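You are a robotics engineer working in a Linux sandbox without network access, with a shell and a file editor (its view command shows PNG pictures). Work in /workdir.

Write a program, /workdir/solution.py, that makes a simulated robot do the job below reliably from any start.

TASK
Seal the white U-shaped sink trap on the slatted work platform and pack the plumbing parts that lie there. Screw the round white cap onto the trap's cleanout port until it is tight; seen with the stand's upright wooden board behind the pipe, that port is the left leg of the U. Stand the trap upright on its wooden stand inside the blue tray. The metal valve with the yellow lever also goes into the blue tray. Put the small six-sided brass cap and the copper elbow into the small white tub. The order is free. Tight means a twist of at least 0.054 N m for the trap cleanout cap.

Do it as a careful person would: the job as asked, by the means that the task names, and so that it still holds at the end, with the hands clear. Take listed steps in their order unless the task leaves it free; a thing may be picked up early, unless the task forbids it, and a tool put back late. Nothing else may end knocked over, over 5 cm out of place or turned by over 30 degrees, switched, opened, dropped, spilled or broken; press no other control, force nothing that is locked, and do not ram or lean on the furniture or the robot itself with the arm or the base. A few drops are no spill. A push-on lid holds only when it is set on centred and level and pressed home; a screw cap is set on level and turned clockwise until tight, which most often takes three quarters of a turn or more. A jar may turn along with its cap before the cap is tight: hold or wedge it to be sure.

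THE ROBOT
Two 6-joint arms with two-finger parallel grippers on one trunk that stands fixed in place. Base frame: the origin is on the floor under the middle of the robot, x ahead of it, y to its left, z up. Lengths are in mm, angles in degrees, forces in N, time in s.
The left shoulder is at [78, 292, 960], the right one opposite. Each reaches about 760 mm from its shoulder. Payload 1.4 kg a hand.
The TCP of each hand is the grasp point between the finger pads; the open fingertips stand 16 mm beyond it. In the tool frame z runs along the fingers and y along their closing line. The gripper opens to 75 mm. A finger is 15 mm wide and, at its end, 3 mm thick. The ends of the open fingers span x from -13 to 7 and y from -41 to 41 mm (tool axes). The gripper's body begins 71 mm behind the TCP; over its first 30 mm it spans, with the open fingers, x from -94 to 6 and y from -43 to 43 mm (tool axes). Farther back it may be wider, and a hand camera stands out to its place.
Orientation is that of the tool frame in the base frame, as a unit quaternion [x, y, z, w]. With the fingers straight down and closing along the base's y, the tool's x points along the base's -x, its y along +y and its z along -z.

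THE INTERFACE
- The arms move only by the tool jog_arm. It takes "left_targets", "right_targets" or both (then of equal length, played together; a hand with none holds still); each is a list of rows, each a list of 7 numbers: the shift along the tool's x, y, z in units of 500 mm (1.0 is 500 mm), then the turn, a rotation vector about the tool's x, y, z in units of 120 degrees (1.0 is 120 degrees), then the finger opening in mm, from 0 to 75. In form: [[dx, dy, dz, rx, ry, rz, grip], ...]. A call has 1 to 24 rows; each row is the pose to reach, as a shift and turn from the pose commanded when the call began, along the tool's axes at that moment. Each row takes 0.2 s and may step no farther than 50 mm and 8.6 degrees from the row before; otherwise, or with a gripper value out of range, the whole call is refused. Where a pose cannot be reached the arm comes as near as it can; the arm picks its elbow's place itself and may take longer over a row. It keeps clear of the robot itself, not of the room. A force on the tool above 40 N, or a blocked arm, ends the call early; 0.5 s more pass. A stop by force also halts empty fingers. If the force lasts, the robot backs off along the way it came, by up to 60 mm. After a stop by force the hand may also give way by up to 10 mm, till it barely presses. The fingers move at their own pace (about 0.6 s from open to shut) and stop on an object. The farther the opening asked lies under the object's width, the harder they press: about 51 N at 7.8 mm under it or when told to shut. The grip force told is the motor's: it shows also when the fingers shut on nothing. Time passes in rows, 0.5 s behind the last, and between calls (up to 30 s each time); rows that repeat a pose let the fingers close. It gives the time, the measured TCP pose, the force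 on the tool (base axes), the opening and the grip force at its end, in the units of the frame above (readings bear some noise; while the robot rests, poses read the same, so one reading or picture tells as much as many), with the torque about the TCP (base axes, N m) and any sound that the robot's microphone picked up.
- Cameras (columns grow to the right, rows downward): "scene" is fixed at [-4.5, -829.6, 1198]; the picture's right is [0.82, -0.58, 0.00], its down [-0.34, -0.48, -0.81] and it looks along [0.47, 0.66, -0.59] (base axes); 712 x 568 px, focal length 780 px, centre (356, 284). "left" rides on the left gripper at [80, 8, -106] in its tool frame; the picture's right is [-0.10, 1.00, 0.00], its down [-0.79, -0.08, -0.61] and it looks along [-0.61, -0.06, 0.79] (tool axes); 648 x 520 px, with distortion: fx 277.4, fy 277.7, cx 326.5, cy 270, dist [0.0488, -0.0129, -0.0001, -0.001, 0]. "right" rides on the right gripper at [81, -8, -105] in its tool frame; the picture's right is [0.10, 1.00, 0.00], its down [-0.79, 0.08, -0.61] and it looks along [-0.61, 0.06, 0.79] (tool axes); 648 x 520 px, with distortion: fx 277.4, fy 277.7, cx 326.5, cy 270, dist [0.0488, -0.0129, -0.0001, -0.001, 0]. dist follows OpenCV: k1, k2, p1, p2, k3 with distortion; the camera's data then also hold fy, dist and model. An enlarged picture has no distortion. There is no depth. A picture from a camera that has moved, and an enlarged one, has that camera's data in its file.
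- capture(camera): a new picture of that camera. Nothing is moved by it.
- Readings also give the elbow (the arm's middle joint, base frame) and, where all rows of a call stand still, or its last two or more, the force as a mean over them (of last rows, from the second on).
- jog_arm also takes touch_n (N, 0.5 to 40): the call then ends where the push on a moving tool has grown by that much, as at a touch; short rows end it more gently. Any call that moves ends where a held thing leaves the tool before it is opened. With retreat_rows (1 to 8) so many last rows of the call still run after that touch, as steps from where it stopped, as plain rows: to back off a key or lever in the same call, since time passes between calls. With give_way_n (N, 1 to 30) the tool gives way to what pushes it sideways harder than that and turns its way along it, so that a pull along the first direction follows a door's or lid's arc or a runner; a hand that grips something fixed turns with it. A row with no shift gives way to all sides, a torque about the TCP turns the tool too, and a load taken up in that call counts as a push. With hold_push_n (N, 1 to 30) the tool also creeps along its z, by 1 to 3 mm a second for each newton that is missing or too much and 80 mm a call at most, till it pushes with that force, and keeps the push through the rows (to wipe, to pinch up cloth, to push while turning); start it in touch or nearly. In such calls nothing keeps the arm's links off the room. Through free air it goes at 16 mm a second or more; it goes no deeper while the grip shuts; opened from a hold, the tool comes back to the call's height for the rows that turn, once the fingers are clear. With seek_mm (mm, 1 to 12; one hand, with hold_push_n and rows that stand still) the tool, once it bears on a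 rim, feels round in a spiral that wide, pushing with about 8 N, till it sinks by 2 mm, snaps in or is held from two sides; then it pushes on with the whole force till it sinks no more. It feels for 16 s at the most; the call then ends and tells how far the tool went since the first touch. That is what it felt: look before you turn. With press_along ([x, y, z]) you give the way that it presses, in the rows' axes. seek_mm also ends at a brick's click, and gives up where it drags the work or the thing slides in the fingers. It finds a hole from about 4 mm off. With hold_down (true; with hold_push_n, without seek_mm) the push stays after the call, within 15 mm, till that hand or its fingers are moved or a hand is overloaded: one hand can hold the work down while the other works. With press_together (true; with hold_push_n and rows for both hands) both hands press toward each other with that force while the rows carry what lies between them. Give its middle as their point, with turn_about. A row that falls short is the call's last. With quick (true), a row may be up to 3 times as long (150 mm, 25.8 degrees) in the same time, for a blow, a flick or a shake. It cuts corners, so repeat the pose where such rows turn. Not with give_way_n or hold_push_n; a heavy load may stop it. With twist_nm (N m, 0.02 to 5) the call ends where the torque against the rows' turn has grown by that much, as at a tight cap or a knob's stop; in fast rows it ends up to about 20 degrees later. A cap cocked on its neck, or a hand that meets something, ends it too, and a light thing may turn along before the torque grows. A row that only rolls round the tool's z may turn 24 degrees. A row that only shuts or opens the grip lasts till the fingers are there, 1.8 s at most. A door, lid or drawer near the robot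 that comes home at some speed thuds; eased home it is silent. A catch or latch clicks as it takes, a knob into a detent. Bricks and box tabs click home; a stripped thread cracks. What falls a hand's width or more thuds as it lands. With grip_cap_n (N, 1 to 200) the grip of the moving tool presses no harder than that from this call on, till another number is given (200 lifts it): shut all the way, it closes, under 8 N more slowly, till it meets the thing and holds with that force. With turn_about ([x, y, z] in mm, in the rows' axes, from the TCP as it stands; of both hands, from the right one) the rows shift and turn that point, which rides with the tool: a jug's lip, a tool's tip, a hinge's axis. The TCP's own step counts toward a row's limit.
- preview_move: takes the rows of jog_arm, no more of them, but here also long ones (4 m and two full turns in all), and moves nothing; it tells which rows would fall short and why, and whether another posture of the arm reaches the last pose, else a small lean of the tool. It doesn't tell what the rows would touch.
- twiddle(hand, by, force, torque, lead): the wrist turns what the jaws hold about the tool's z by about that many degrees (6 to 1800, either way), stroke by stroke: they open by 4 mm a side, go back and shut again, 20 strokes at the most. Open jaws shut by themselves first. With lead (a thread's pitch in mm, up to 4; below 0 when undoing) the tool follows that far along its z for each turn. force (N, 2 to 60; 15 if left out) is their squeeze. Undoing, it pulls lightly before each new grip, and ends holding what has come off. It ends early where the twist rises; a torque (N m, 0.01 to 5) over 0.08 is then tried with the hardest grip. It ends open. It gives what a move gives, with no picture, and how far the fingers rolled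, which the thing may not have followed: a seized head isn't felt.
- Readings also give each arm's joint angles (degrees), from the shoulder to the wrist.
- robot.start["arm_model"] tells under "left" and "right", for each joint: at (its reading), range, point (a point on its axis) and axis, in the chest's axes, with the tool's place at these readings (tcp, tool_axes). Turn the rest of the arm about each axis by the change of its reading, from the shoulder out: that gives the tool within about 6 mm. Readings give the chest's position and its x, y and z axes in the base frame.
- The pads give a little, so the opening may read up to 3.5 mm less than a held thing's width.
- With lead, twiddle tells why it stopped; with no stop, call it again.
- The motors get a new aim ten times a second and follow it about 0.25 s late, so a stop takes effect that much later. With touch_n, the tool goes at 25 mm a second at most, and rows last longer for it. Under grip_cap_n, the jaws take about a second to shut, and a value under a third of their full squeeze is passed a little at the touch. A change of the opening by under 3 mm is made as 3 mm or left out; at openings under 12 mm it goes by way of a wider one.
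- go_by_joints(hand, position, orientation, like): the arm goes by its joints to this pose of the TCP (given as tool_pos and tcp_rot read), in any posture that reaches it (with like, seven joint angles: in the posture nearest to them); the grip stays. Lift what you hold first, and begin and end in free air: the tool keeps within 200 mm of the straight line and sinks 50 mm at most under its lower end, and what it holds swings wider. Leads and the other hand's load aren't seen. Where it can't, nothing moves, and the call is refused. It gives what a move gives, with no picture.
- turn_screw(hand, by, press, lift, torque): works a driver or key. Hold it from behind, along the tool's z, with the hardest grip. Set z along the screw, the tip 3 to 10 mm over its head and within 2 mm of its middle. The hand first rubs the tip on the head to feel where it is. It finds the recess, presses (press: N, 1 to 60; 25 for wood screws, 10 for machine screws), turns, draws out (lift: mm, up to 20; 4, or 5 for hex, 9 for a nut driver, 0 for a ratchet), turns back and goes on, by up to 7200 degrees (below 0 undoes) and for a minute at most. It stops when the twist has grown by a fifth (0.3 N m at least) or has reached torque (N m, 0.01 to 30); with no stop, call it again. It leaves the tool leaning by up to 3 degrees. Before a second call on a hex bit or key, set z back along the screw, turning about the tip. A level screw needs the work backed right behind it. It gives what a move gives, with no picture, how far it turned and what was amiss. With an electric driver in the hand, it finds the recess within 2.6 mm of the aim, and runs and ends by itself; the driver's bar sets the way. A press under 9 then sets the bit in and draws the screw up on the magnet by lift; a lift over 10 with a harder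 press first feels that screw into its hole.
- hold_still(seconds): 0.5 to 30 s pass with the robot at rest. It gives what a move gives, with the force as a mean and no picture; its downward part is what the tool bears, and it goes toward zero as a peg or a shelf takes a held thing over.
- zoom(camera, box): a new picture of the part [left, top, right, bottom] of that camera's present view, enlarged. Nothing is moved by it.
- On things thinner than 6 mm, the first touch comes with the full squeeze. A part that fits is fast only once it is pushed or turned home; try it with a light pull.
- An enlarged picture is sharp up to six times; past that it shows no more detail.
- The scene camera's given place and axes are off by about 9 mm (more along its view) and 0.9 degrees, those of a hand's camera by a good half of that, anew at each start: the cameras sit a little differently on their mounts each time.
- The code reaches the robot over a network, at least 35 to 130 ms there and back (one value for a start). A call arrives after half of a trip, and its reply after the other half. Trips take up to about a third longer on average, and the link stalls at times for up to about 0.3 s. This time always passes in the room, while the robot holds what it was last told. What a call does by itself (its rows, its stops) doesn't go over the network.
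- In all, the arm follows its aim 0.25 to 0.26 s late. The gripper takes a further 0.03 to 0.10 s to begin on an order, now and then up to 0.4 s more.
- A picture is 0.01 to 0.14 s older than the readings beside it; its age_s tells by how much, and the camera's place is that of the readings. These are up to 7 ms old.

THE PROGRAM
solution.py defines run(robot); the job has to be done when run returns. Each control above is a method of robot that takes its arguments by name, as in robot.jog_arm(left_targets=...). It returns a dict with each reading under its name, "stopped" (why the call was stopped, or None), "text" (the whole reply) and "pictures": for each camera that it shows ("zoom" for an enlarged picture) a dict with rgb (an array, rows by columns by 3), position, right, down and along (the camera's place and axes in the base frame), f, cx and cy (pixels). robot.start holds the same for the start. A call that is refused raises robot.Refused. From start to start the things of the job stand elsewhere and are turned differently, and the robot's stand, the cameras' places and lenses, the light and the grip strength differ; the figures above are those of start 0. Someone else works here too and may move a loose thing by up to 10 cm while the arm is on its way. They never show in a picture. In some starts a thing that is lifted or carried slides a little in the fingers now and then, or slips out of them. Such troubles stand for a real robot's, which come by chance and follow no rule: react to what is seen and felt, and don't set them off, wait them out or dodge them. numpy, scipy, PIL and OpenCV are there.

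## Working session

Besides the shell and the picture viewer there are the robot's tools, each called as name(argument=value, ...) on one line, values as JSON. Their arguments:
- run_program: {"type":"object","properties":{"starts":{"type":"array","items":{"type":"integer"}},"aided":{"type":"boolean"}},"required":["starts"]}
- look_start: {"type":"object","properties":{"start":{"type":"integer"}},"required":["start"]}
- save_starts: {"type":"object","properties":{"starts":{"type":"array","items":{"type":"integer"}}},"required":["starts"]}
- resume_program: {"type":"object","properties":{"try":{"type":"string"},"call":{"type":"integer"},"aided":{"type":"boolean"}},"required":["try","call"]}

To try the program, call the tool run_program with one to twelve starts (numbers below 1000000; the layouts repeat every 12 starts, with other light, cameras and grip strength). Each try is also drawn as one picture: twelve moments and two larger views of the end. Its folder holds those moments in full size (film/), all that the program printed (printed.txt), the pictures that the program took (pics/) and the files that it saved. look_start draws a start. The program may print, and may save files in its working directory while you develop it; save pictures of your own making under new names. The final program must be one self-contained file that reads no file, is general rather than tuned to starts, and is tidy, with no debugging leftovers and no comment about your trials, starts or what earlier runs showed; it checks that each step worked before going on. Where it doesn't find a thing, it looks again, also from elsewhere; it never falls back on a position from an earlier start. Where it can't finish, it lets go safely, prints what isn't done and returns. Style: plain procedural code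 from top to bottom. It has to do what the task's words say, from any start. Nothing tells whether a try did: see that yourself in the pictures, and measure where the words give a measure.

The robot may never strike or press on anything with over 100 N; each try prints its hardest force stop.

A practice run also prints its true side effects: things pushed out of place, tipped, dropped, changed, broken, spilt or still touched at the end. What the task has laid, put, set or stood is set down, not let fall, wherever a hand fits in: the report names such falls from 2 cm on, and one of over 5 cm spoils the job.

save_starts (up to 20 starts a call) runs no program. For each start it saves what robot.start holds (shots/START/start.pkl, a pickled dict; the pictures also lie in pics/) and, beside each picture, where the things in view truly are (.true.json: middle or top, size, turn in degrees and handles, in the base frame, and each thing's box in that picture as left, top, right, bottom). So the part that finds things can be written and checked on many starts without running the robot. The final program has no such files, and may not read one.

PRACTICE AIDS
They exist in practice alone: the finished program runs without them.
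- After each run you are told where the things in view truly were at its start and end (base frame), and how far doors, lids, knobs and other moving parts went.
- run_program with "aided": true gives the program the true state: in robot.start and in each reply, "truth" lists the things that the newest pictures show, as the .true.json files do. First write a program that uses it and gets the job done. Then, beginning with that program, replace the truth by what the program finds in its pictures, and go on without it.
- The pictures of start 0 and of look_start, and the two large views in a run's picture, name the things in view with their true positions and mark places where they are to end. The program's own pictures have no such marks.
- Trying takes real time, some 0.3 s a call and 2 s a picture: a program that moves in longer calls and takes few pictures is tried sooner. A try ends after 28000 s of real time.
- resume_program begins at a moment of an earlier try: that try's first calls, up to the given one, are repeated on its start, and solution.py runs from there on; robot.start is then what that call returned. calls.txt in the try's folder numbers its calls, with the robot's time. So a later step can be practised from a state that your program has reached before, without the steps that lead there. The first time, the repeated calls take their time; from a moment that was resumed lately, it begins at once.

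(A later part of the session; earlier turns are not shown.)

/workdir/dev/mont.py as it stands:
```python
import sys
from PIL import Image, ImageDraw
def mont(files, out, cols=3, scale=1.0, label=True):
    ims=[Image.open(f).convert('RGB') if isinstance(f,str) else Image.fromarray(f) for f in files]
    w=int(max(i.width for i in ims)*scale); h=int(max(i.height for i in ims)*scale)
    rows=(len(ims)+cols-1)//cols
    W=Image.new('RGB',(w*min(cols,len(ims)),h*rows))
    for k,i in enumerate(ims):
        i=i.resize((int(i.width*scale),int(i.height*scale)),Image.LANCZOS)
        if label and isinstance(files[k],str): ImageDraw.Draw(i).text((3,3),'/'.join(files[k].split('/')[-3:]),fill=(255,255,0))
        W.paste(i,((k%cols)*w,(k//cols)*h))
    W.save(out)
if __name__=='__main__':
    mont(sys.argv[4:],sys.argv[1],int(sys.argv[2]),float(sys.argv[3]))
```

View /workdir/m.png

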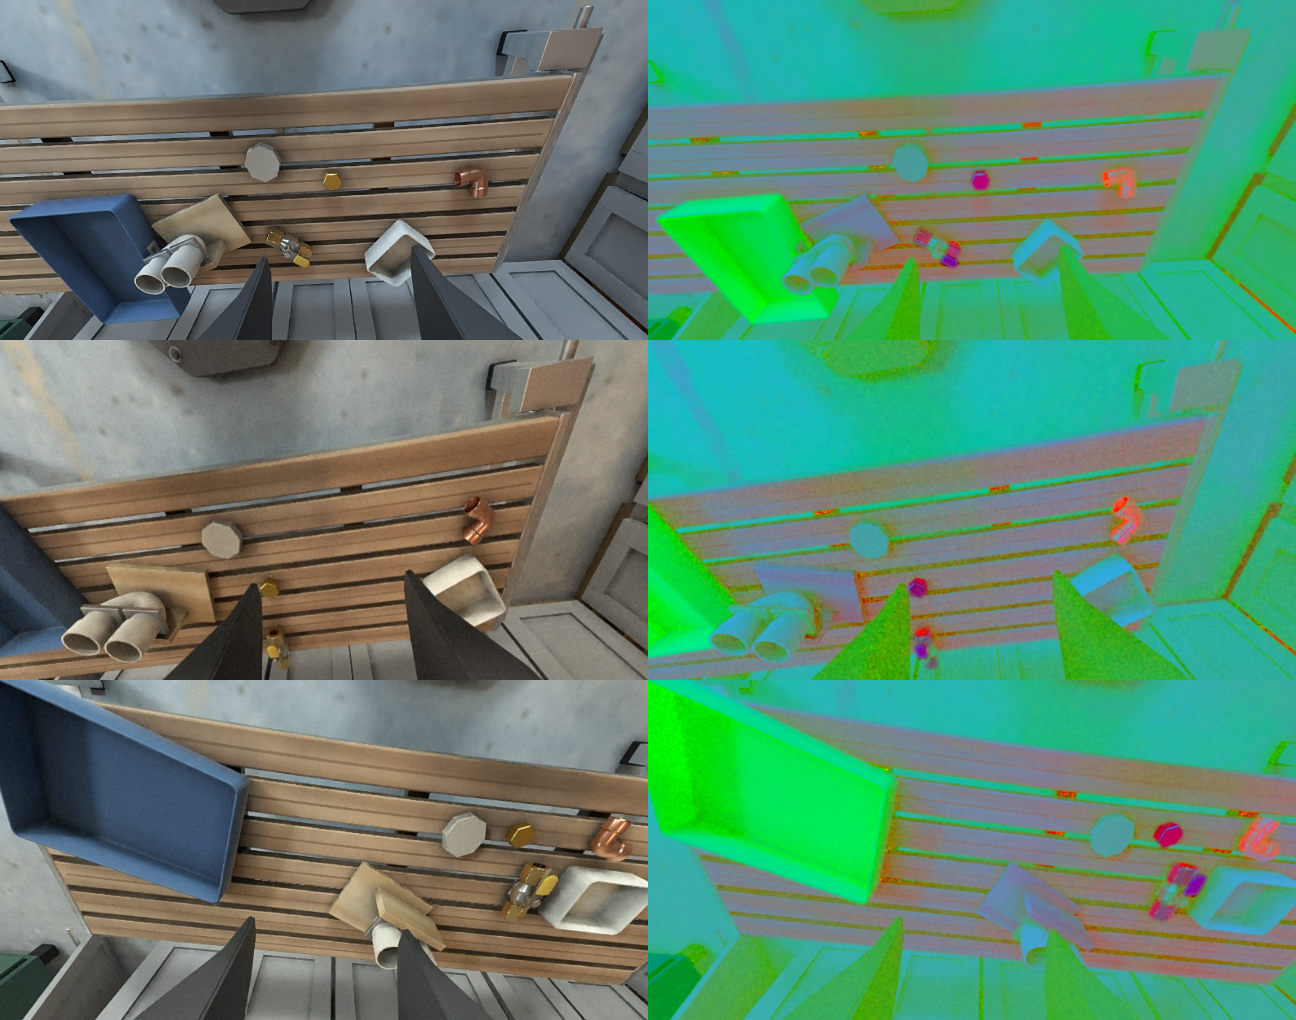

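```bash
cd /workdir; ls dev; cat dev/kin.py; cat dev/mv.py
```

```text
e1.py
e2.py
e3.py
fing.py
fing2.py
kin.py
kin0.py
mod0.py
mont.py
mv.py
poses.pkl
t1.py
t2.py
t3.py
t4.py
t5.py
t6.py
t7.py
t8.py
util.py
vis0.py
zooms.pkl
import numpy as np
from scipy.spatial.transform import Rotation as Rot
SIDE = {'left': 1.0, 'right': -1.0}
LOW = np.array([-140.0, -85, 16, -86, -85, -116]); HIGH = np.array([140.0, 116, 170, 86, 85, 116])
TOOL0 = np.array([[0.0, 0, 1], [0, 1, 0], [-1, 0, 0]])
def rot(axis, deg):
    c, s = np.cos(np.radians(deg)), np.sin(np.radians(deg))
    i, j = (axis + 1) % 3, (axis + 2) % 3
    R = np.eye(3); R[i, i] = R[j, j] = c; R[j, i] = s; R[i, j] = -s
    return R
def pose(R=np.eye(3), p=(0, 0, 0)):
    T = np.eye(4); T[:3, :3] = R; T[:3, 3] = p
    return T
def inv(T): return pose(T[:3, :3].T, -T[:3, :3].T @ T[:3, 3])
def fk(hand, q):
    return (pose(rot(2, q[0]), (60, 300 * SIDE[hand], 960)) @ pose(rot(1, q[1] - 90), (20, 0, 0)) @ pose(rot(1, q[2]), (264, 0, 0))
        @ pose(rot(1, q[3]), (245, 0, 60)) @ pose(rot(2, q[4]) @ TOOL0 @ rot(2, q[5]), (74, 0, 0)) @ pose(p=(44, 0, 166.3)))
def ik(hand, T, check=True):
    w = (T @ [-44, 0, -166.3, 1])[:3] - (60, 300 * SIDE[hand], 960)
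    q0 = np.degrees(np.arctan2(w[1], w[0]))
    R = rot(2, -q0) @ T[:3, :3]
    q4 = np.degrees(np.arcsin(np.clip(R[1, 2], -1, 1)))
    pitch = np.degrees(np.arctan2(-R[2, 2], R[0, 2]))
    M = (rot(1, pitch) @ rot(2, q4) @ TOOL0).T @ R
    q5 = np.degrees(np.arctan2(M[1, 0], M[0, 0]))
    r = np.hypot(w[0], w[1]) - 20 - 74 * np.cos(np.radians(pitch)); z = w[2] + 74 * np.sin(np.radians(pitch))
    fore = np.hypot(245, 60); c = (r * r + z * z - 264 ** 2 - fore ** 2) / (2 * 264 * fore)
    if abs(c) > 1: return None
    bend = np.arccos(c)
    q1 = 90 - np.degrees(np.arctan2(z, r) + np.arctan2(fore * np.sin(bend), 264 + fore * c))
    q2 = np.degrees(bend + np.arctan2(60, 245))
    q = np.array([q0, q1, q2, pitch - (q1 - 90) - q2, q4, q5])
    return q if not check or ((q >= LOW).all() and (q <= HIGH).all()) else None
def joints(hand, r):
    a, s = r[hand + '_joint angles'], SIDE[hand]
    return np.array([-s * a[0], a[1], a[3], a[4], s * (a[5] - 90), -s * a[6]])
def read(hand, r): return pose(Rot.from_quat(r[hand + '_tcp_rot']).as_matrix(), r[hand + '_tool_pos'])
def down(p, yaw=0, tilt=0, toward=None):
    toward = yaw if toward is None else toward
    return pose(rot(2, toward) @ rot(1, -tilt) @ rot(2, yaw - toward) @ rot(1, 180), p)
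def gap(A, B):
    D = inv(A) @ B
    return D[:3, 3], Rot.from_matrix(D[:3, :3]).as_rotvec(degrees=True)
import pickle, time
CMD = {}; GRIP = {'left': 75, 'right': 75}; LOG = []
def sync(robot, hand, T):
    r = robot.go_by_joints(hand=hand, position=list(T[:3, 3]), orientation=list(Rot.from_matrix(T[:3, :3]).as_quat()))
    CMD[hand] = T; LOG.append(dict(kind='sync', hand=hand, cmd=T, r=r)); return r
def play(robot, hand, Ts, **kw):
    for k in range(0, len(Ts), 24):
        rows = []
        for T in Ts[k:k + 24]:
            d, w = gap(CMD[hand], T); rows.append([*(d / 500), *(w / 120), GRIP[hand]])
        r = robot.jog_arm(**{hand + '_targets': rows}, **kw); CMD[hand] = T
        extra = [(a, v) for a, v in r.items() if ' ' in a and 'chest' not in a and 'joint' not in a and 'mean' not in a]
        if r['stopped'] or extra: print('  !', r['stopped'], extra)
        LOG.append(dict(kind='jog', hand=hand, cmd=T, r=r))
        if r['stopped']: break
    return r
def jmove(robot, hand, T, step=35, **kw):
    a, b = ik(hand, CMD[hand], False), ik(hand, T)
    n = 1
    while True:
        Ts = [fk(hand, a + (b - a) * i / n) for i in range(n + 1)]
        if all(np.linalg.norm(d) < step and np.linalg.norm(w) < 8 for d, w in (gap(A, B) for A, B in zip(Ts, Ts[1:]))): break
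        n += 1
    return play(robot, hand, Ts[1:], **kw)
def lmove(robot, hand, T, step=25, **kw):
    d, w = gap(CMD[hand], T); n = int(max(np.linalg.norm(d) / step, np.linalg.norm(w) / 8)) + 1
    return play(robot, hand, [CMD[hand] @ pose(Rot.from_rotvec(w * i / n, degrees=True).as_matrix(), d * i / n) for i in range(1, n + 1)], **kw)
def grip(robot, hand, g, **kw):
    GRIP[hand] = g; return play(robot, hand, [CMD[hand]], **kw)
def snap(robot, cam, box=None, tag=''):
    r = robot.capture(camera=cam) if box is None else robot.zoom(camera=cam, box=[int(b) for b in box])
    p = list(r['pictures'].values())[0]
    last = [l for l in LOG if 'r' in l]
    LOG.append(dict(kind='pic', cam=cam, pic=p, tag=tag, state=last[-1]['r'] if last else None, truth=r.get('truth'))); return p
```

```bash
cd /workdir; cat dev/util.py dev/vis0.py dev/mod0.py
```

```text
import pickle, json, numpy as np, cv2
from scipy.spatial.transform import Rotation as Rot
np.set_printoptions(precision=2,suppress=True,linewidth=200)
def camof(p):
    R=np.array([p['right'],p['down'],p['along']],float).T
    u,_,v=np.linalg.svd(R)
    return dict(R=u@v,t=np.array(p['position'],float),f=np.array([p['f'],p.get('fy',p['f'])]),c=np.array([p['cx'],p['cy']]),k=np.array(p.get('dist',np.zeros(5)),float))
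def proj(cam,P):
    Q=(np.asarray(P,float)-cam['t'])@cam['R']
    x=Q[...,0]/Q[...,2]; y=Q[...,1]/Q[...,2]; k=cam['k']; r2=np.minimum(x*x+y*y,3.5)
    s=1+k[0]*r2+k[1]*r2*r2
    return np.stack([x*s+2*k[2]*x*y+k[3]*(r2+2*x*x),y*s+k[2]*(r2+2*y*y)+2*k[3]*x*y],-1)*cam['f']+cam['c']
def rectify(rgb,cam,x0,x1,y0,y1,z=500,s=1.0):
    X,Y=np.meshgrid(np.arange(x0,x1,s),np.arange(y0,y1,s),indexing='ij')
    uv=proj(cam,np.stack([X,Y,np.full_like(X,z)],-1)).astype(np.float32)
    return cv2.remap(rgb,uv[...,0],uv[...,1],cv2.INTER_LINEAR)
def truth(s):
    seen={}
    for c in ('scene','left','right'):
        for t in json.load(open(f'/workdir/shots/{s}/pics/000_{c}.true.json'))['things']:
            if 'centre' in t and 'size' in t: seen.setdefault(t['name'],t)
    return seen
def start(s): return pickle.load(open(f'/workdir/shots/{s}/start.pkl','rb'))
def save(name,rgb): cv2.imwrite(name,np.ascontiguousarray(rgb[...,::-1]))
from util import *
from kin import *
TOP=500.0
def sample(img,uv):
    sh=uv.shape[:-1]; u=uv.reshape(-1,2).astype(np.float32); n=len(u); pad=(-n)%512
    u=np.vstack([u,np.zeros((pad,2),np.float32)]).reshape(-1,512,2)
    o=cv2.remap(img,u,None,cv2.INTER_LINEAR,borderMode=cv2.BORDER_REPLICATE)
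    return o.reshape(-1,*img.shape[2:])[:n].reshape(*sh,*img.shape[2:])
def rays(cam,uv):
    K=np.array([[cam['f'][0],0,cam['c'][0]],[0,cam['f'][1],cam['c'][1]],[0,0,1]])
    xy=cv2.undistortPoints(np.asarray(uv,np.float64).reshape(-1,1,2),K,cam['k']).reshape(-1,2)
    return np.c_[xy,np.ones(len(xy))]@cam['R'].T
def moved(cam,d):
    c=dict(cam); c['t']=cam['t']+d[:3]; c['R']=Rot.from_rotvec(d[3:6],degrees=True).as_matrix()@cam['R']; return c
def inview(cam,P,shape,m=4):
    uv=proj(cam,P); Q=(P-cam['t'])@cam['R']
    return (Q[...,2]>0.45*np.linalg.norm(Q,axis=-1))&(uv[...,0]>m)&(uv[...,0]<shape[1]-m)&(uv[...,1]>m)&(uv[...,1]<shape[0]-m)
def warm(rgb):
    f=rgb.astype(np.float32); return cv2.GaussianBlur(f[...,0]-0.7*f[...,2],(0,0),0.7)
def coarse(rgb,cam,xr=(400,600),pitch=48.5,hw=19.5,span=7):
    w=warm(rgb); gx=cv2.Sobel(w,cv2.CV_32F,1,0); gy=cv2.Sobel(w,cv2.CV_32F,0,1)
    m=np.hypot(gx,gy); v,u=np.nonzero(m>np.percentile(m,88)); k=np.random.default_rng(0).choice(len(u),6000); u,v=u[k],v[k]
    g=np.c_[gx[v,u],gy[v,u]]/m[v,u][:,None]; uv=np.c_[u,v]
    a=rays(cam,uv); n=np.cross(a,rays(cam,uv+g@[[0,1],[-1,0]])); n/=np.linalg.norm(n,axis=1)[:,None]
    ok=(np.abs(n[:,1])<0.2)&(a[:,2]<-0.3*np.linalg.norm(a,axis=1))
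    b=rays(cam,uv+g); sg=np.sign(-b[:,0]/b[:,2]+a[:,0]/a[:,2])
    sg=np.sign(np.cross(a,b)[:,1]*-1); sg=np.sign(np.einsum('ij,ij->i',b-a,n)*n[:,0])
    a,sg=a[ok],sg[ok]
    comb=np.zeros(201)
    for k in range(-3,4):
        for s in (-1,1): comb+=-s*np.exp(-0.5*((np.arange(-100,101)*2-k*pitch-s*hw)/2.5)**2)
    best=(-1,)
    G=np.array([[i,j,k] for i in np.arange(-span,span+.1,1.75) for j in np.arange(-span,span+.1,1.75) for k in np.arange(-span,span+.1,0.875)])
    for wv,R in zip(G,Rot.from_rotvec(G,degrees=True).as_matrix()):
        x=cam['t'][0]+(TOP-cam['t'][2])*(a@R[0])/(a@R[2])
        h=np.bincount(np.clip((x-xr[0]+200)/2+0.5,0,(xr[1]-xr[0])/2+201).astype(int),sg,int((xr[1]-xr[0])/2+202))[1:-1]
        c=np.correlate(h,comb[1:]); i=c.argmax()
        if c[i]>best[0]: best=(c[i],wv,xr[0]+2*i)
    return moved(cam,np.r_[0,0,0,best[1]]),best[2],best[0]
def slat_obs(w,cam,xc,pitch,hw,rng,ylim=(-650,550)):
    k,s,y=[a.ravel() for a in np.meshgrid(np.arange(-3,4),(-1,1),np.arange(*ylim,8.0))]
    P=np.c_[xc+k*pitch+s*hw,y,np.full(len(y),TOP-1)]
    ok=inview(cam,P,w.shape); k,s,y,P=k[ok],s[ok],y[ok],P[ok]
    uv=proj(cam,P); t=proj(cam,P+[0,1,0])-uv; e=proj(cam,P+[1,0,0])-uv
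    n=t@[[0,1],[-1,0]]/np.linalg.norm(t,axis=1)[:,None]; sc=np.einsum('ij,ij->i',n,e); n*=(np.sign(sc)*s)[:,None]; sc=np.abs(sc)
    ok=sc>0.25; k,s,y,uv,n,sc=k[ok],s[ok],y[ok],uv[ok],n[ok],sc[ok]
    st=np.linspace(-1,1,25)[None]*np.clip(rng*sc,2.5,20)[:,None]
    q=uv[:,None]+st[...,None]*n[:,None]
    g=sample(w,q-0.7*n[:,None])-sample(w,q+0.7*n[:,None])
    i=g.argmax(1); r=np.arange(len(i)); ii=np.clip(i,1,23)
    a,b,c=g[r,ii-1],g[r,ii],g[r,ii+1]
    off=st[r,ii]+(st[:,1]-st[:,0])*np.clip(0.5*(a-c)/np.minimum(a-2*b+c,-1e-6),-1,1)
    ok=(i==ii)&(b>0.3*np.percentile(b,80))
    return dict(k=k[ok],s=s[ok],y=y[ok],uv=(uv+off[:,None]*n)[ok],n=n[ok],tot=len(k))
def slat_res(o,cam,xc,pitch,hw,dz=1.0):
    P=np.c_[xc+o['k']*pitch+o['s']*hw,o['y'],np.full(len(o['y']),TOP-dz)]
    return np.einsum('ij,ij->i',proj(cam,P)-o['uv'],o['n'])
def gn(fun,x,sig,it=4,scale=0.6,mean=None):
    x=np.array(x,float); mean=np.zeros(len(x)) if mean is None else mean
    for _ in range(it):
        r=fun(x); J=np.stack([(fun(x+e*1e-3)-r)/1e-3 for e in np.eye(len(x))],1)
        w=1/(1+(r/scale)**2)**2
        H=J.T@(J*w[:,None])+np.diag(1/np.square(sig))
        x-=np.linalg.solve(H,J.T@(w*r)+(x-mean)/np.square(sig))
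    return x,fun(x),H
def fit_platform(rgb,cam,xc,pitch=48.5,hw=19.5,yc=-50):
    w=warm(rgb); x=np.zeros(7)
    for rng,sc in ((14,4),(8,2),(4,1),(3,0.6),(3,0.6)):
        o=slat_obs(w,moved(cam,x),xc,pitch,hw+x[6],rng,(yc-500,yc+500))
        x,r,H=gn(lambda x:slat_res(o,moved(cam,x),xc,pitch,hw+x[6]),x,[30,1,30,5,5,5,1],scale=sc)
    return moved(cam,x),hw+x[6],r,o,H
from vis0 import *
from scipy.spatial import ConvexHull
def box(x0,x1,y0,y1,z0,z1): return np.array([[x,y,z] for x in (x0,x1) for y in (y0,y1) for z in (z0,z1)],float)
def prism(n,r,z0,z1,at=(0,0),phase=0,r1=None):
    a=np.radians(phase+360*np.arange(n)/n)
    return np.vstack([np.c_[at[0]+q*np.cos(a),at[1]+q*np.sin(a),np.full(n,z)] for q,z in ((r,z0),(r1 or r,z1))])
def solid(V):
    h=ConvexHull(V); E=[];N=[]
    for i,nb in enumerate(h.neighbors):
        for k,j in enumerate(nb):
            if j>i and h.equations[i,:3]@h.equations[j,:3]<0.9999: E.append(np.delete(h.simplices[i],k)); N.append((i,j))
    return dict(V=V,E=np.array(E),F=h.equations[np.array(N)],planes=np.unique(h.equations.round(4),axis=0))
def hidden(parts,eye,P,tol=0.4):
    out=np.zeros(len(P),bool)
    for p in parts:
        a=P@p['planes'][:,:3].T+p['planes'][:,3]+tol; b=p['planes'][:,:3]@eye+p['planes'][:,3]+tol
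        t=a/np.where(np.abs(a-b)<1e-9,1e-9,a-b)
        lo=np.where(a>b,t,0).max(1).clip(0); hi=np.where(a<=b,t,1).min(1)
        out|=lo<hi
    return out
def edges(parts,eye,step=3.0):
    o=[]
    for k,p in enumerate(parts):
        fr=p['F'][...,:3]@eye+p['F'][...,3]>0; sil=fr[:,0]!=fr[:,1]
        cr=fr.all(1)&(np.einsum('ij,ij->i',p['F'][:,0,:3],p['F'][:,1,:3])<0.5)
        for e,s in zip(p['E'][sil|cr],sil[sil|cr]):
            n=max(1,int(np.linalg.norm(p['V'][e[0]]-p['V'][e[1]])/step))
            o+=[(k,e[0],e[1],(i+.5)/n,s) for i in range(n)]
    o=np.array(o); return o[~hidden(parts,eye,locate([p['V'] for p in parts],o)[0])]
def locate(Vs,o):
    off=np.cumsum([0]+[len(v) for v in Vs])[o[:,0].astype(int)]; V=np.vstack(Vs)
    A,B=V[off+o[:,1].astype(int)],V[off+o[:,2].astype(int)]
    return A+(B-A)*o[:,3:4],(B-A)/np.linalg.norm(B-A,axis=1)[:,None]
def place(x,y,yaw,z=TOP): return pose(rot(2,yaw),(x,y,z))
def app(T,P): return P@T[:3,:3].T+T[:3,3]
def draw(im,cam,Vs,T,col=(255,0,0),s=1,step=1.5):
    parts=[solid(v) for v in Vs]; o=edges(parts,app(inv(T),cam['t']),step)
    for u,v in (proj(cam,app(T,locate(Vs,o)[0]))+.5)*s-.5:
        if abs(u)<5000 and abs(v)<5000: cv2.circle(im,(int(u*16),int(v*16)),8,col,-1,cv2.LINE_AA,4)
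    return im
def rrect(a,b,r,z0,z1):
    t=np.radians(np.arange(0,91,30)); Q=np.c_[a-r+r*np.cos(t),b-r+r*np.sin(t)]
    return np.array([[sx*x,sy*y,z] for sx in (-1,1) for sy in (-1,1) for x,y in Q for z in (z0,z1)])
def alongx(V,z): return V[:,[2,0,1]]+[0,0,z]
def alongy(V,z): return V[:,[0,2,1]]+[0,0,z]
def trap(g):
    L,R=(g['lx'],g['py']),(g['rx'],g['py'])
    return [box(g['bx0'],g['bx1'],g['by0'],g['by1'],0,g['bz']),box(g['wx0'],g['wx1'],g['wy0'],g['wy1'],g['bz'],g['wz']),
      prism(24,g['lr'],g['lz0'],g['lz1'],L),prism(24,g['rr'],g['rz0'],g['rz1'],R),
      prism(24,g['li'],g['lz1']-.2,g['lz1']+.05,L),prism(24,g['ri'],g['rz1']-.2,g['rz1']+.05,R),
      prism(16,g['pr'],g['cz1'],g['lz0'],L),prism(16,g['pr'],g['cz1'],g['rz0'],R),
      box(L[0]-g['cw'],L[0]+g['cw'],g['cy0'],g['wy0'],g['cz0'],g['cz1']),box(R[0]-g['cw'],R[0]+g['cw'],g['cy0'],g['wy0'],g['cz0'],g['cz1'])]
TRAP=dict(bx0=-77.5,bx1=52.5,by0=-50,by1=50,bz=10,wx0=-32,wx1=77.5,wy0=25,wy1=35,wz=85,lx=-7,rx=50,py=2,lr=22,rr=22,lz0=90,lz1=130,rz0=92,rz1=122,li=19,ri=19,pr=20,cz0=66,cz1=74,cw=25,cy0=-24)
def valve(g):
    a=np.linspace(-1,1,9)[1:-1]
    ball=np.vstack([prism(16,g['br']*np.sqrt(1-t*t),t*g['bl'],t*g['bl'])[:16] for t in a])
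    return [alongx(prism(6,g['hr'],s*g['h0'],s*g['h1'],phase=30),g['az']) for s in (-1,1)]+[alongx(ball,g['az']),prism(12,g['sr'],30,g['sz']),prism(6,g['nr'],g['sz'],g['nz']),rrect((g['l1']-g['l0'])/2,g['lw'],4,g['lz0'],g['lz1'])+[(g['l0']+g['l1'])/2,0,0]]
VALVE=dict(hr=15.5,h0=18,h1=42.5,az=17,br=17,bl=24,sr=7,sz=46,nr=5.5,nz=53,l0=16,l1=42,lw=7,lz0=48,lz1=54)
def elbow(g):
    c=g['c']; R=g['R']; ring=prism(16,g['r'],0,0)[:16]
    def sec(a): return np.c_[c-R+(R+ring[:,0])*np.cos(a),c-R+(R+ring[:,0])*np.sin(a),g['z']+ring[:,1]]
    A=np.radians([0,30,60,90]); S=[sec(A[0])*[1,0,1]+[0,g['s0'],0]]+[sec(a) for a in A]+[sec(A[-1])*[0,1,1]+[g['s0'],0,0]]
    return [alongx(prism(16,g['sr'],g['s0'],g['s1']),g['z'])+[0,c,0],alongy(prism(16,g['sr'],g['s0'],g['s1']),g['z'])+[c,0,0]]+[np.vstack(p) for p in zip(S,S[1:])]
ELBOW=dict(c=11.5,R=16,r=11,z=12.5,sr=12.5,s0=-10,s1=-24)
def tub(g): return [rrect(g['a'],g['b'],g['r'],0,g['h']),rrect(g['a']-g['w'],g['b']-g['w'],max(g['r']-g['w'],1),g['h']-.2,g['h']+.05)]
TUB=dict(a=50,b=40,r=8,h=50,w=3); TRAY=dict(a=120,b=80,r=10,h=60,w=3)
def cap(g): return [prism(8,g['r'],0,g['h'],phase=g['ph'])]
def brass(g): return [prism(6,g['r'],0,g['h'],phase=g['ph'])]
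CAP=dict(r=27,h=18,ph=0); BRASS=dict(r=15,h=20,ph=0)
MODELS={'sink trap':(trap,TRAP),'ball valve':(valve,VALVE),'copper elbow':(elbow,ELBOW),'small white tub':(tub,TUB),'parts tray':(tub,TRAY),'trap cleanout cap':(cap,CAP),'brass test cap':(brass,BRASS)}
```

```bash
cd /workdir; cat dev/t3.py dev/fing2.py dev/t6.py
```

```text
from mod0 import *
from mont import mont
tr=truth(0); V=pickle.load(open('dev/zooms.pkl','rb'))
def prep(rgb,s): return cv2.GaussianBlur(rgb.astype(np.float32),(0,0),s)
def nrm(c,P,D):
    uv=proj(c,P); t=proj(c,P+D*0.1)-uv; return uv,t@[[0,1],[-1,0]]/np.linalg.norm(t,axis=1)[:,None]
def search(im,uv,n,rng):
    st=np.linspace(-rng,rng,31); q=uv[:,None]+st[None,:,None]*n[:,None]
    g=np.linalg.norm(sample(im,q+0.8*n[:,None])-sample(im,q-0.8*n[:,None]),axis=-1); i=(np.minimum(g,25+0.1*g)*np.exp(-0.5*(st/rng*1.5)**2)).argmax(1); r=np.arange(len(i))
    for _ in range(4):
        i=np.clip(i,1,29); i=i+np.where(g[r,i+1]>g[r,i],1,np.where(g[r,i-1]>g[r,i],-1,0))
    ii=np.clip(i,1,29); a,b,c=g[r,ii-1],g[r,ii],g[r,ii+1]
    off=st[ii]+(st[1]-st[0])*np.clip(0.5*(a-c)/np.minimum(a-2*b+c,-1e-6),-1,1)
    return uv+off[:,None]*n,(i==ii)&(b>5)
def fit(name,views,dyaw=0,fixed=(),over={},sig=2.0):
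    f,g=MODELS[name]; g={**g,**over}; keys=[k for k in g if k not in fixed]
    T=place(*tr[name]['centre'][:2],tr[name]['yaw']+dyaw); ims=[prep(V[i][0],1.0) for i in views]; cams=[V[i][1] for i in views]; M=[]
    for im,c in zip(ims,cams):
        o=edges([solid(v) for v in f(g)],app(inv(T),c['t']),2); P,D=locate(f(g),o); P=app(T,P); D=D@T[:3,:3].T
        ok=inview(c,P,im.shape); P,D=P[ok],D[ok]; uv,n=nrm(c,P,D)
        G=np.array([[x,y,0] for x in np.arange(-3,3.1,.5) for y in np.arange(-20,20,.5)]); q=proj(c,P[None]-G[:,None])
        sc=np.minimum(np.linalg.norm(sample(im,q+2*n)-sample(im,q-2*n),axis=-1),30).mean(1); M.append(np.r_[G[sc.argmax()],0,0,0])
    x=np.r_[[g[k] for k in keys],np.ravel(M)]; x0=np.r_[x[:len(keys)],np.zeros(6*len(M))]
    S=np.r_[np.full(len(keys),sig),np.tile([1.5,20,1,.15,.15,.2],len(M))]
    for mm in (4,3,2,1.5,1,1,0.8):
        gg={**g,**dict(zip(keys,x))}; O=[]
        for k,(im,c) in enumerate(zip(ims,cams)):
            c=moved(c,x[len(keys)+6*k:]); o=edges([solid(v) for v in f(gg)],app(inv(T),c['t']),1.5); P,D=locate(f(gg),o); P=app(T,P)
            uv,n=nrm(c,P,D@T[:3,:3].T); px=c['f'][0]/np.linalg.norm(c['t']-T[:3,3]); q,ok=search(im,uv,n,max(mm*px,2.5)); ok&=inview(c,P,im.shape); O.append((o[ok],q[ok],n[ok]/px))
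        def res(x):
            Vs=f({**g,**dict(zip(keys,x))})
            return np.concatenate([np.einsum('ij,ij->i',proj(moved(c,x[len(keys)+6*k:]),app(T,locate(Vs,o)[0]))-q,n) for k,(c,(o,q,n)) in enumerate(zip(cams,O))])
        x,r,H=gn(res,x,S,3,mm/2,x0)
    gg={**g,**dict(zip(keys,x))}
    print(name,{k:round(float(v),1) for k,v in gg.items()},np.median(np.abs(r)).round(2)); print(x[len(keys):].reshape(-1,6))
    return [draw(V[i][0].copy(),moved(V[i][1],x[len(keys)+6*k:]),f(gg),T,step=2.5) for k,i in enumerate(views)]
if __name__=='__main__':
    o=fit('sink trap',[0,1,2,3,7],fixed=('lz1',),over=dict(bx1=54,wx1=77,cz0=70,cz1=78,lz0=90,rz0=96,lx=-7,rx=48,rz1=124))
    o+=fit('ball valve',[5,9],fixed=('h1',))
    o+=fit('copper elbow',[6,10],dyaw=-90,fixed=('z','s1'))
    o+=fit('trap cleanout cap',[0,7,8],fixed=('h',))[2:]
    o+=fit('brass test cap',[10],fixed=('h',),over=dict(ph=0))
    mont(o,'m.png',4,0.7)
from vis0 import *
import glob
def toolcam(h,p,r):
    c=camof(p); C=inv(read(h,r))@pose(c['R'],c['t']); c['R']=C[:3,:3]; c['t']=C[:3,3]; return c
groups=[]
for s in range(20):
    d=start(s)
    for h in SIDE:
        g=[(d['pictures'][h]['rgb'],d[h+'_opening'])]
        if s in (0,3):
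            g+=[(l['pic']['rgb'],l['state'][h+'_opening']) for l in pickle.load(open(f'runs/003_start{s}/log.pkl','rb')) if l['kind']=='pic' and l['tag'] and l['cam']==h]
        groups.append((toolcam(h,d['pictures'][h],d),[(cv2.GaussianBlur(np.log(a.astype(np.float32).mean(2)+10),(0,0),0.6),b) for a,b in g]))
X0=np.array([[8,22.3,-52],[7,7,-13],[7,2.8,16],[7,0,16],[-2,0,16],[-13,0,0],[-24,0,-16],[-40,0,-37]],float)
SEG=[(0,1,14),(1,2,12),(2,3,2),(3,4,3),(4,5,5),(5,6,5),(6,7,6)]
def pts(X,g):
    P=[];D=[];S=[]
    for s in (-1,1):
        for a,b,n in SEG:
            if g<20 and a>=3: continue
            t=(0.1+0.8*(np.arange(n)+.5)/n)[:,None]; m=np.array([1,s,1])
            P.append((X[a]+(X[b]-X[a])*t+[0,g/2,0])*m); D.append(np.tile((X[b]-X[a])*m/np.linalg.norm(X[b]-X[a]),(n,1))); S.append(np.full(n,s))
    return np.vstack(P),np.vstack(D),np.concatenate(S)
def normals(c,P,D,S):
    uv=proj(c,P); t=proj(c,P+D*0.1)-uv; n=t@[[0,1],[-1,0]]/np.linalg.norm(t,axis=1)[:,None]*S[:,None]; return uv,n
def search(im,uv,n,rng):
    st=np.linspace(-rng,rng,25); q=uv[:,None]+st[None,:,None]*n[:,None]
    g=sample(im,q+0.7*n[:,None])-sample(im,q-0.7*n[:,None]); i=g.argmax(1); r=np.arange(len(i)); ii=np.clip(i,1,23)
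    a,b,c=g[r,ii-1],g[r,ii],g[r,ii+1]
    off=st[ii]+(st[1]-st[0])*np.clip(0.5*(a-c)/np.minimum(a-2*b+c,-1e-6),-1,1)
    return uv+off[:,None]*n,(i==ii)&(b>0.12)
M=[]
for c,g in groups:
    im,op=g[0]; P,D,S=pts(X0,op); uv,n=normals(c,P,D,S)
    G=np.stack(np.meshgrid(*[np.arange(-14,14.1,1.5)]*3),-1).reshape(-1,3)
    q=proj(c,P[None]-G[:,None]); sc=np.clip(sample(im,q+2.5*n)-sample(im,q-2.5*n),-0.5,0.5).mean(1)
    M.append(np.r_[G[sc.argmax()],0,0,0])
M=np.array(M); X=X0.copy()
for rng,scl in ((6,2),(4,1),(3,0.6),(2.5,0.5),(2.5,0.4)):
    O=[]
    for (c,g),m in zip(groups,M):
        o=[]
        for im,op in g:
            uv,n=normals(moved(c,m),*pts(X,op)); q,ok=search(im,uv,n,rng); o.append((op,q,n,ok))
        O.append(o)
    def res(k,m,X): 
        c=moved(groups[k][0],m); return np.concatenate([np.einsum('ij,ij->i',proj(c,pts(X,op)[0])-q,n)[ok] for op,q,n,ok in O[k]])
    for it in range(3):
        N=24+6*len(M); H=np.zeros((N,N)); b=np.zeros(N); R=[]
        for k,m in enumerate(M):
            r=res(k,m,X); J=np.stack([res(k,m,X+1e-3*e.reshape(8,3))-r for e in np.eye(24)]+[res(k,m+1e-3*e,X)-r for e in np.eye(6)],1)/1e-3
            w=4/(1+(r/scl)**2)**2; idx=np.r_[0:24,24+6*k:30+6*k]; H[np.ix_(idx,idx)]+=J.T@(J*w[:,None]); b[idx]+=J.T@(w*r); R.append(r)
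        sx=np.full((8,3),3.0); sx[[0,1,5,6,7],2]=0.3; sx[3:5,1]=0.1; sx[2,1]=1
        pr=1/np.r_[sx.ravel(),np.tile([4,4,4,.4,.4,.4],len(M))]**2
        dx=-np.linalg.solve(H+np.diag(pr),b+pr*np.r_[(X-X0).ravel(),M.ravel()]); X+=dx[:24].reshape(8,3); M+=dx[24:].reshape(-1,6)
    R=np.concatenate(R); print(len(R),np.median(np.abs(R)),np.percentile(np.abs(R),90))
print(X); print(M[:12]); print(M.mean(0),M.std(0),M[::2].mean(0),M[1::2].mean(0),np.abs(M).max(0))
from vis0 import *
from scipy.optimize import least_squares
out=pickle.load(open('dev/poses.pkl','rb'))
def se3(d): return pose(Rot.from_rotvec(d[3:6],degrees=True).as_matrix(),d[:3])
def chain(hand,q):
    T=pose(rot(2,q[0]),(60,300*SIDE[hand],960)); o=[T]
    for A in (pose(rot(1,q[1]-90),(20,0,0)),pose(rot(1,q[2]),(264,0,0)),pose(rot(1,q[3]),(245,0,60)),pose(rot(2,q[4]),(74,0,0)),pose(TOOL0@rot(2,q[5]))): T=T@A; o.append(T)
    return o
def grav(hand,q):
    F=chain(hand,q); ms=[(1,1.4,(132,0,0)),(2,1.0,(130,0,50)),(3,.45,(50,0,0)),(4,.4,(35,0,0)),(5,.75,(0,0,70))]
    ax=[2,1,1,1,2,2]; t=np.zeros(6)
    for j in range(6):
        for k,m,c in ms:
            if k>=j: t[j]+=np.cross((F[k]@np.r_[c,1])[:3]-F[j][:3,3],[0,0,-9.81*m])@F[j][:3,ax[j]]/1000
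    return t
for key,L in out.items():
    h=key[1]; cmds=None
    log=pickle.load(open(f'runs/003_start{key[0]}/log.pkl','rb'))
    for l in L:
        l['cmd']=[ik(h,e['cmd'],False) for e in log if 'r' in e and e['r']['time_s']==l['r']['time_s']][0]
        l['q']=ik(h,read(h,l['r']),False); l['g']=grav(h,l['q']); l['M']=inv(read(h,l['r']))@l['C0']
    for name,S in (('offs',[3]*6+[1e-6]*18),('offs+flex',[3]*6+[1e-6,.3,.3,1,1,1]+[1e-6]*12),('offs+flex+lash',[3]*6+[1e-6,.3,.3,1,1,1]+[1]*6+[1e-6]*6),('offs+flex+base',[3]*6+[1e-6,.3,.3,1,1,1]+[1e-6]*6+[3,3,3,1,1,1]),('all',[3]*6+[1e-6,.3,.3,1,1,1]+[1]*6+[3,3,3,1,1,1])):
        S=np.r_[S,6,3,6,.3,.3,.3]
        def err(x):
            E=[]
            for l in L:
                q=l['q']+x[:6]+x[6:12]*l['g']+x[12:18]*np.tanh((l['q']-l['cmd'])/0.15)
                B=pose(p=(60,300*SIDE[h],960)); C=B@se3(x[18:24])@inv(B)@fk(h,q)@l['M']@pose(p=l['M'][:3,:3].T@x[24:27])@pose(Rot.from_rotvec(x[27:30],degrees=True).as_matrix())
                E.append(np.r_[C[:3,3]-l['C'][:3,3],Rot.from_matrix(C[:3,:3]@l['C'][:3,:3].T).as_rotvec(degrees=True)])
            return np.array(E)
        s=least_squares(lambda z:np.r_[(err(z*S)/[1,1,1,.2,.2,.2]).ravel(),z],np.zeros(30),loss='soft_l1')
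        x=s.x*S
        print(key,name,'rms',np.sqrt((err(x)**2).mean(0)),'med',np.median(np.abs(err(x)),0))
    print('   ',x[:6],x[6:12],x[12:18],x[18:24],x[24:])
```

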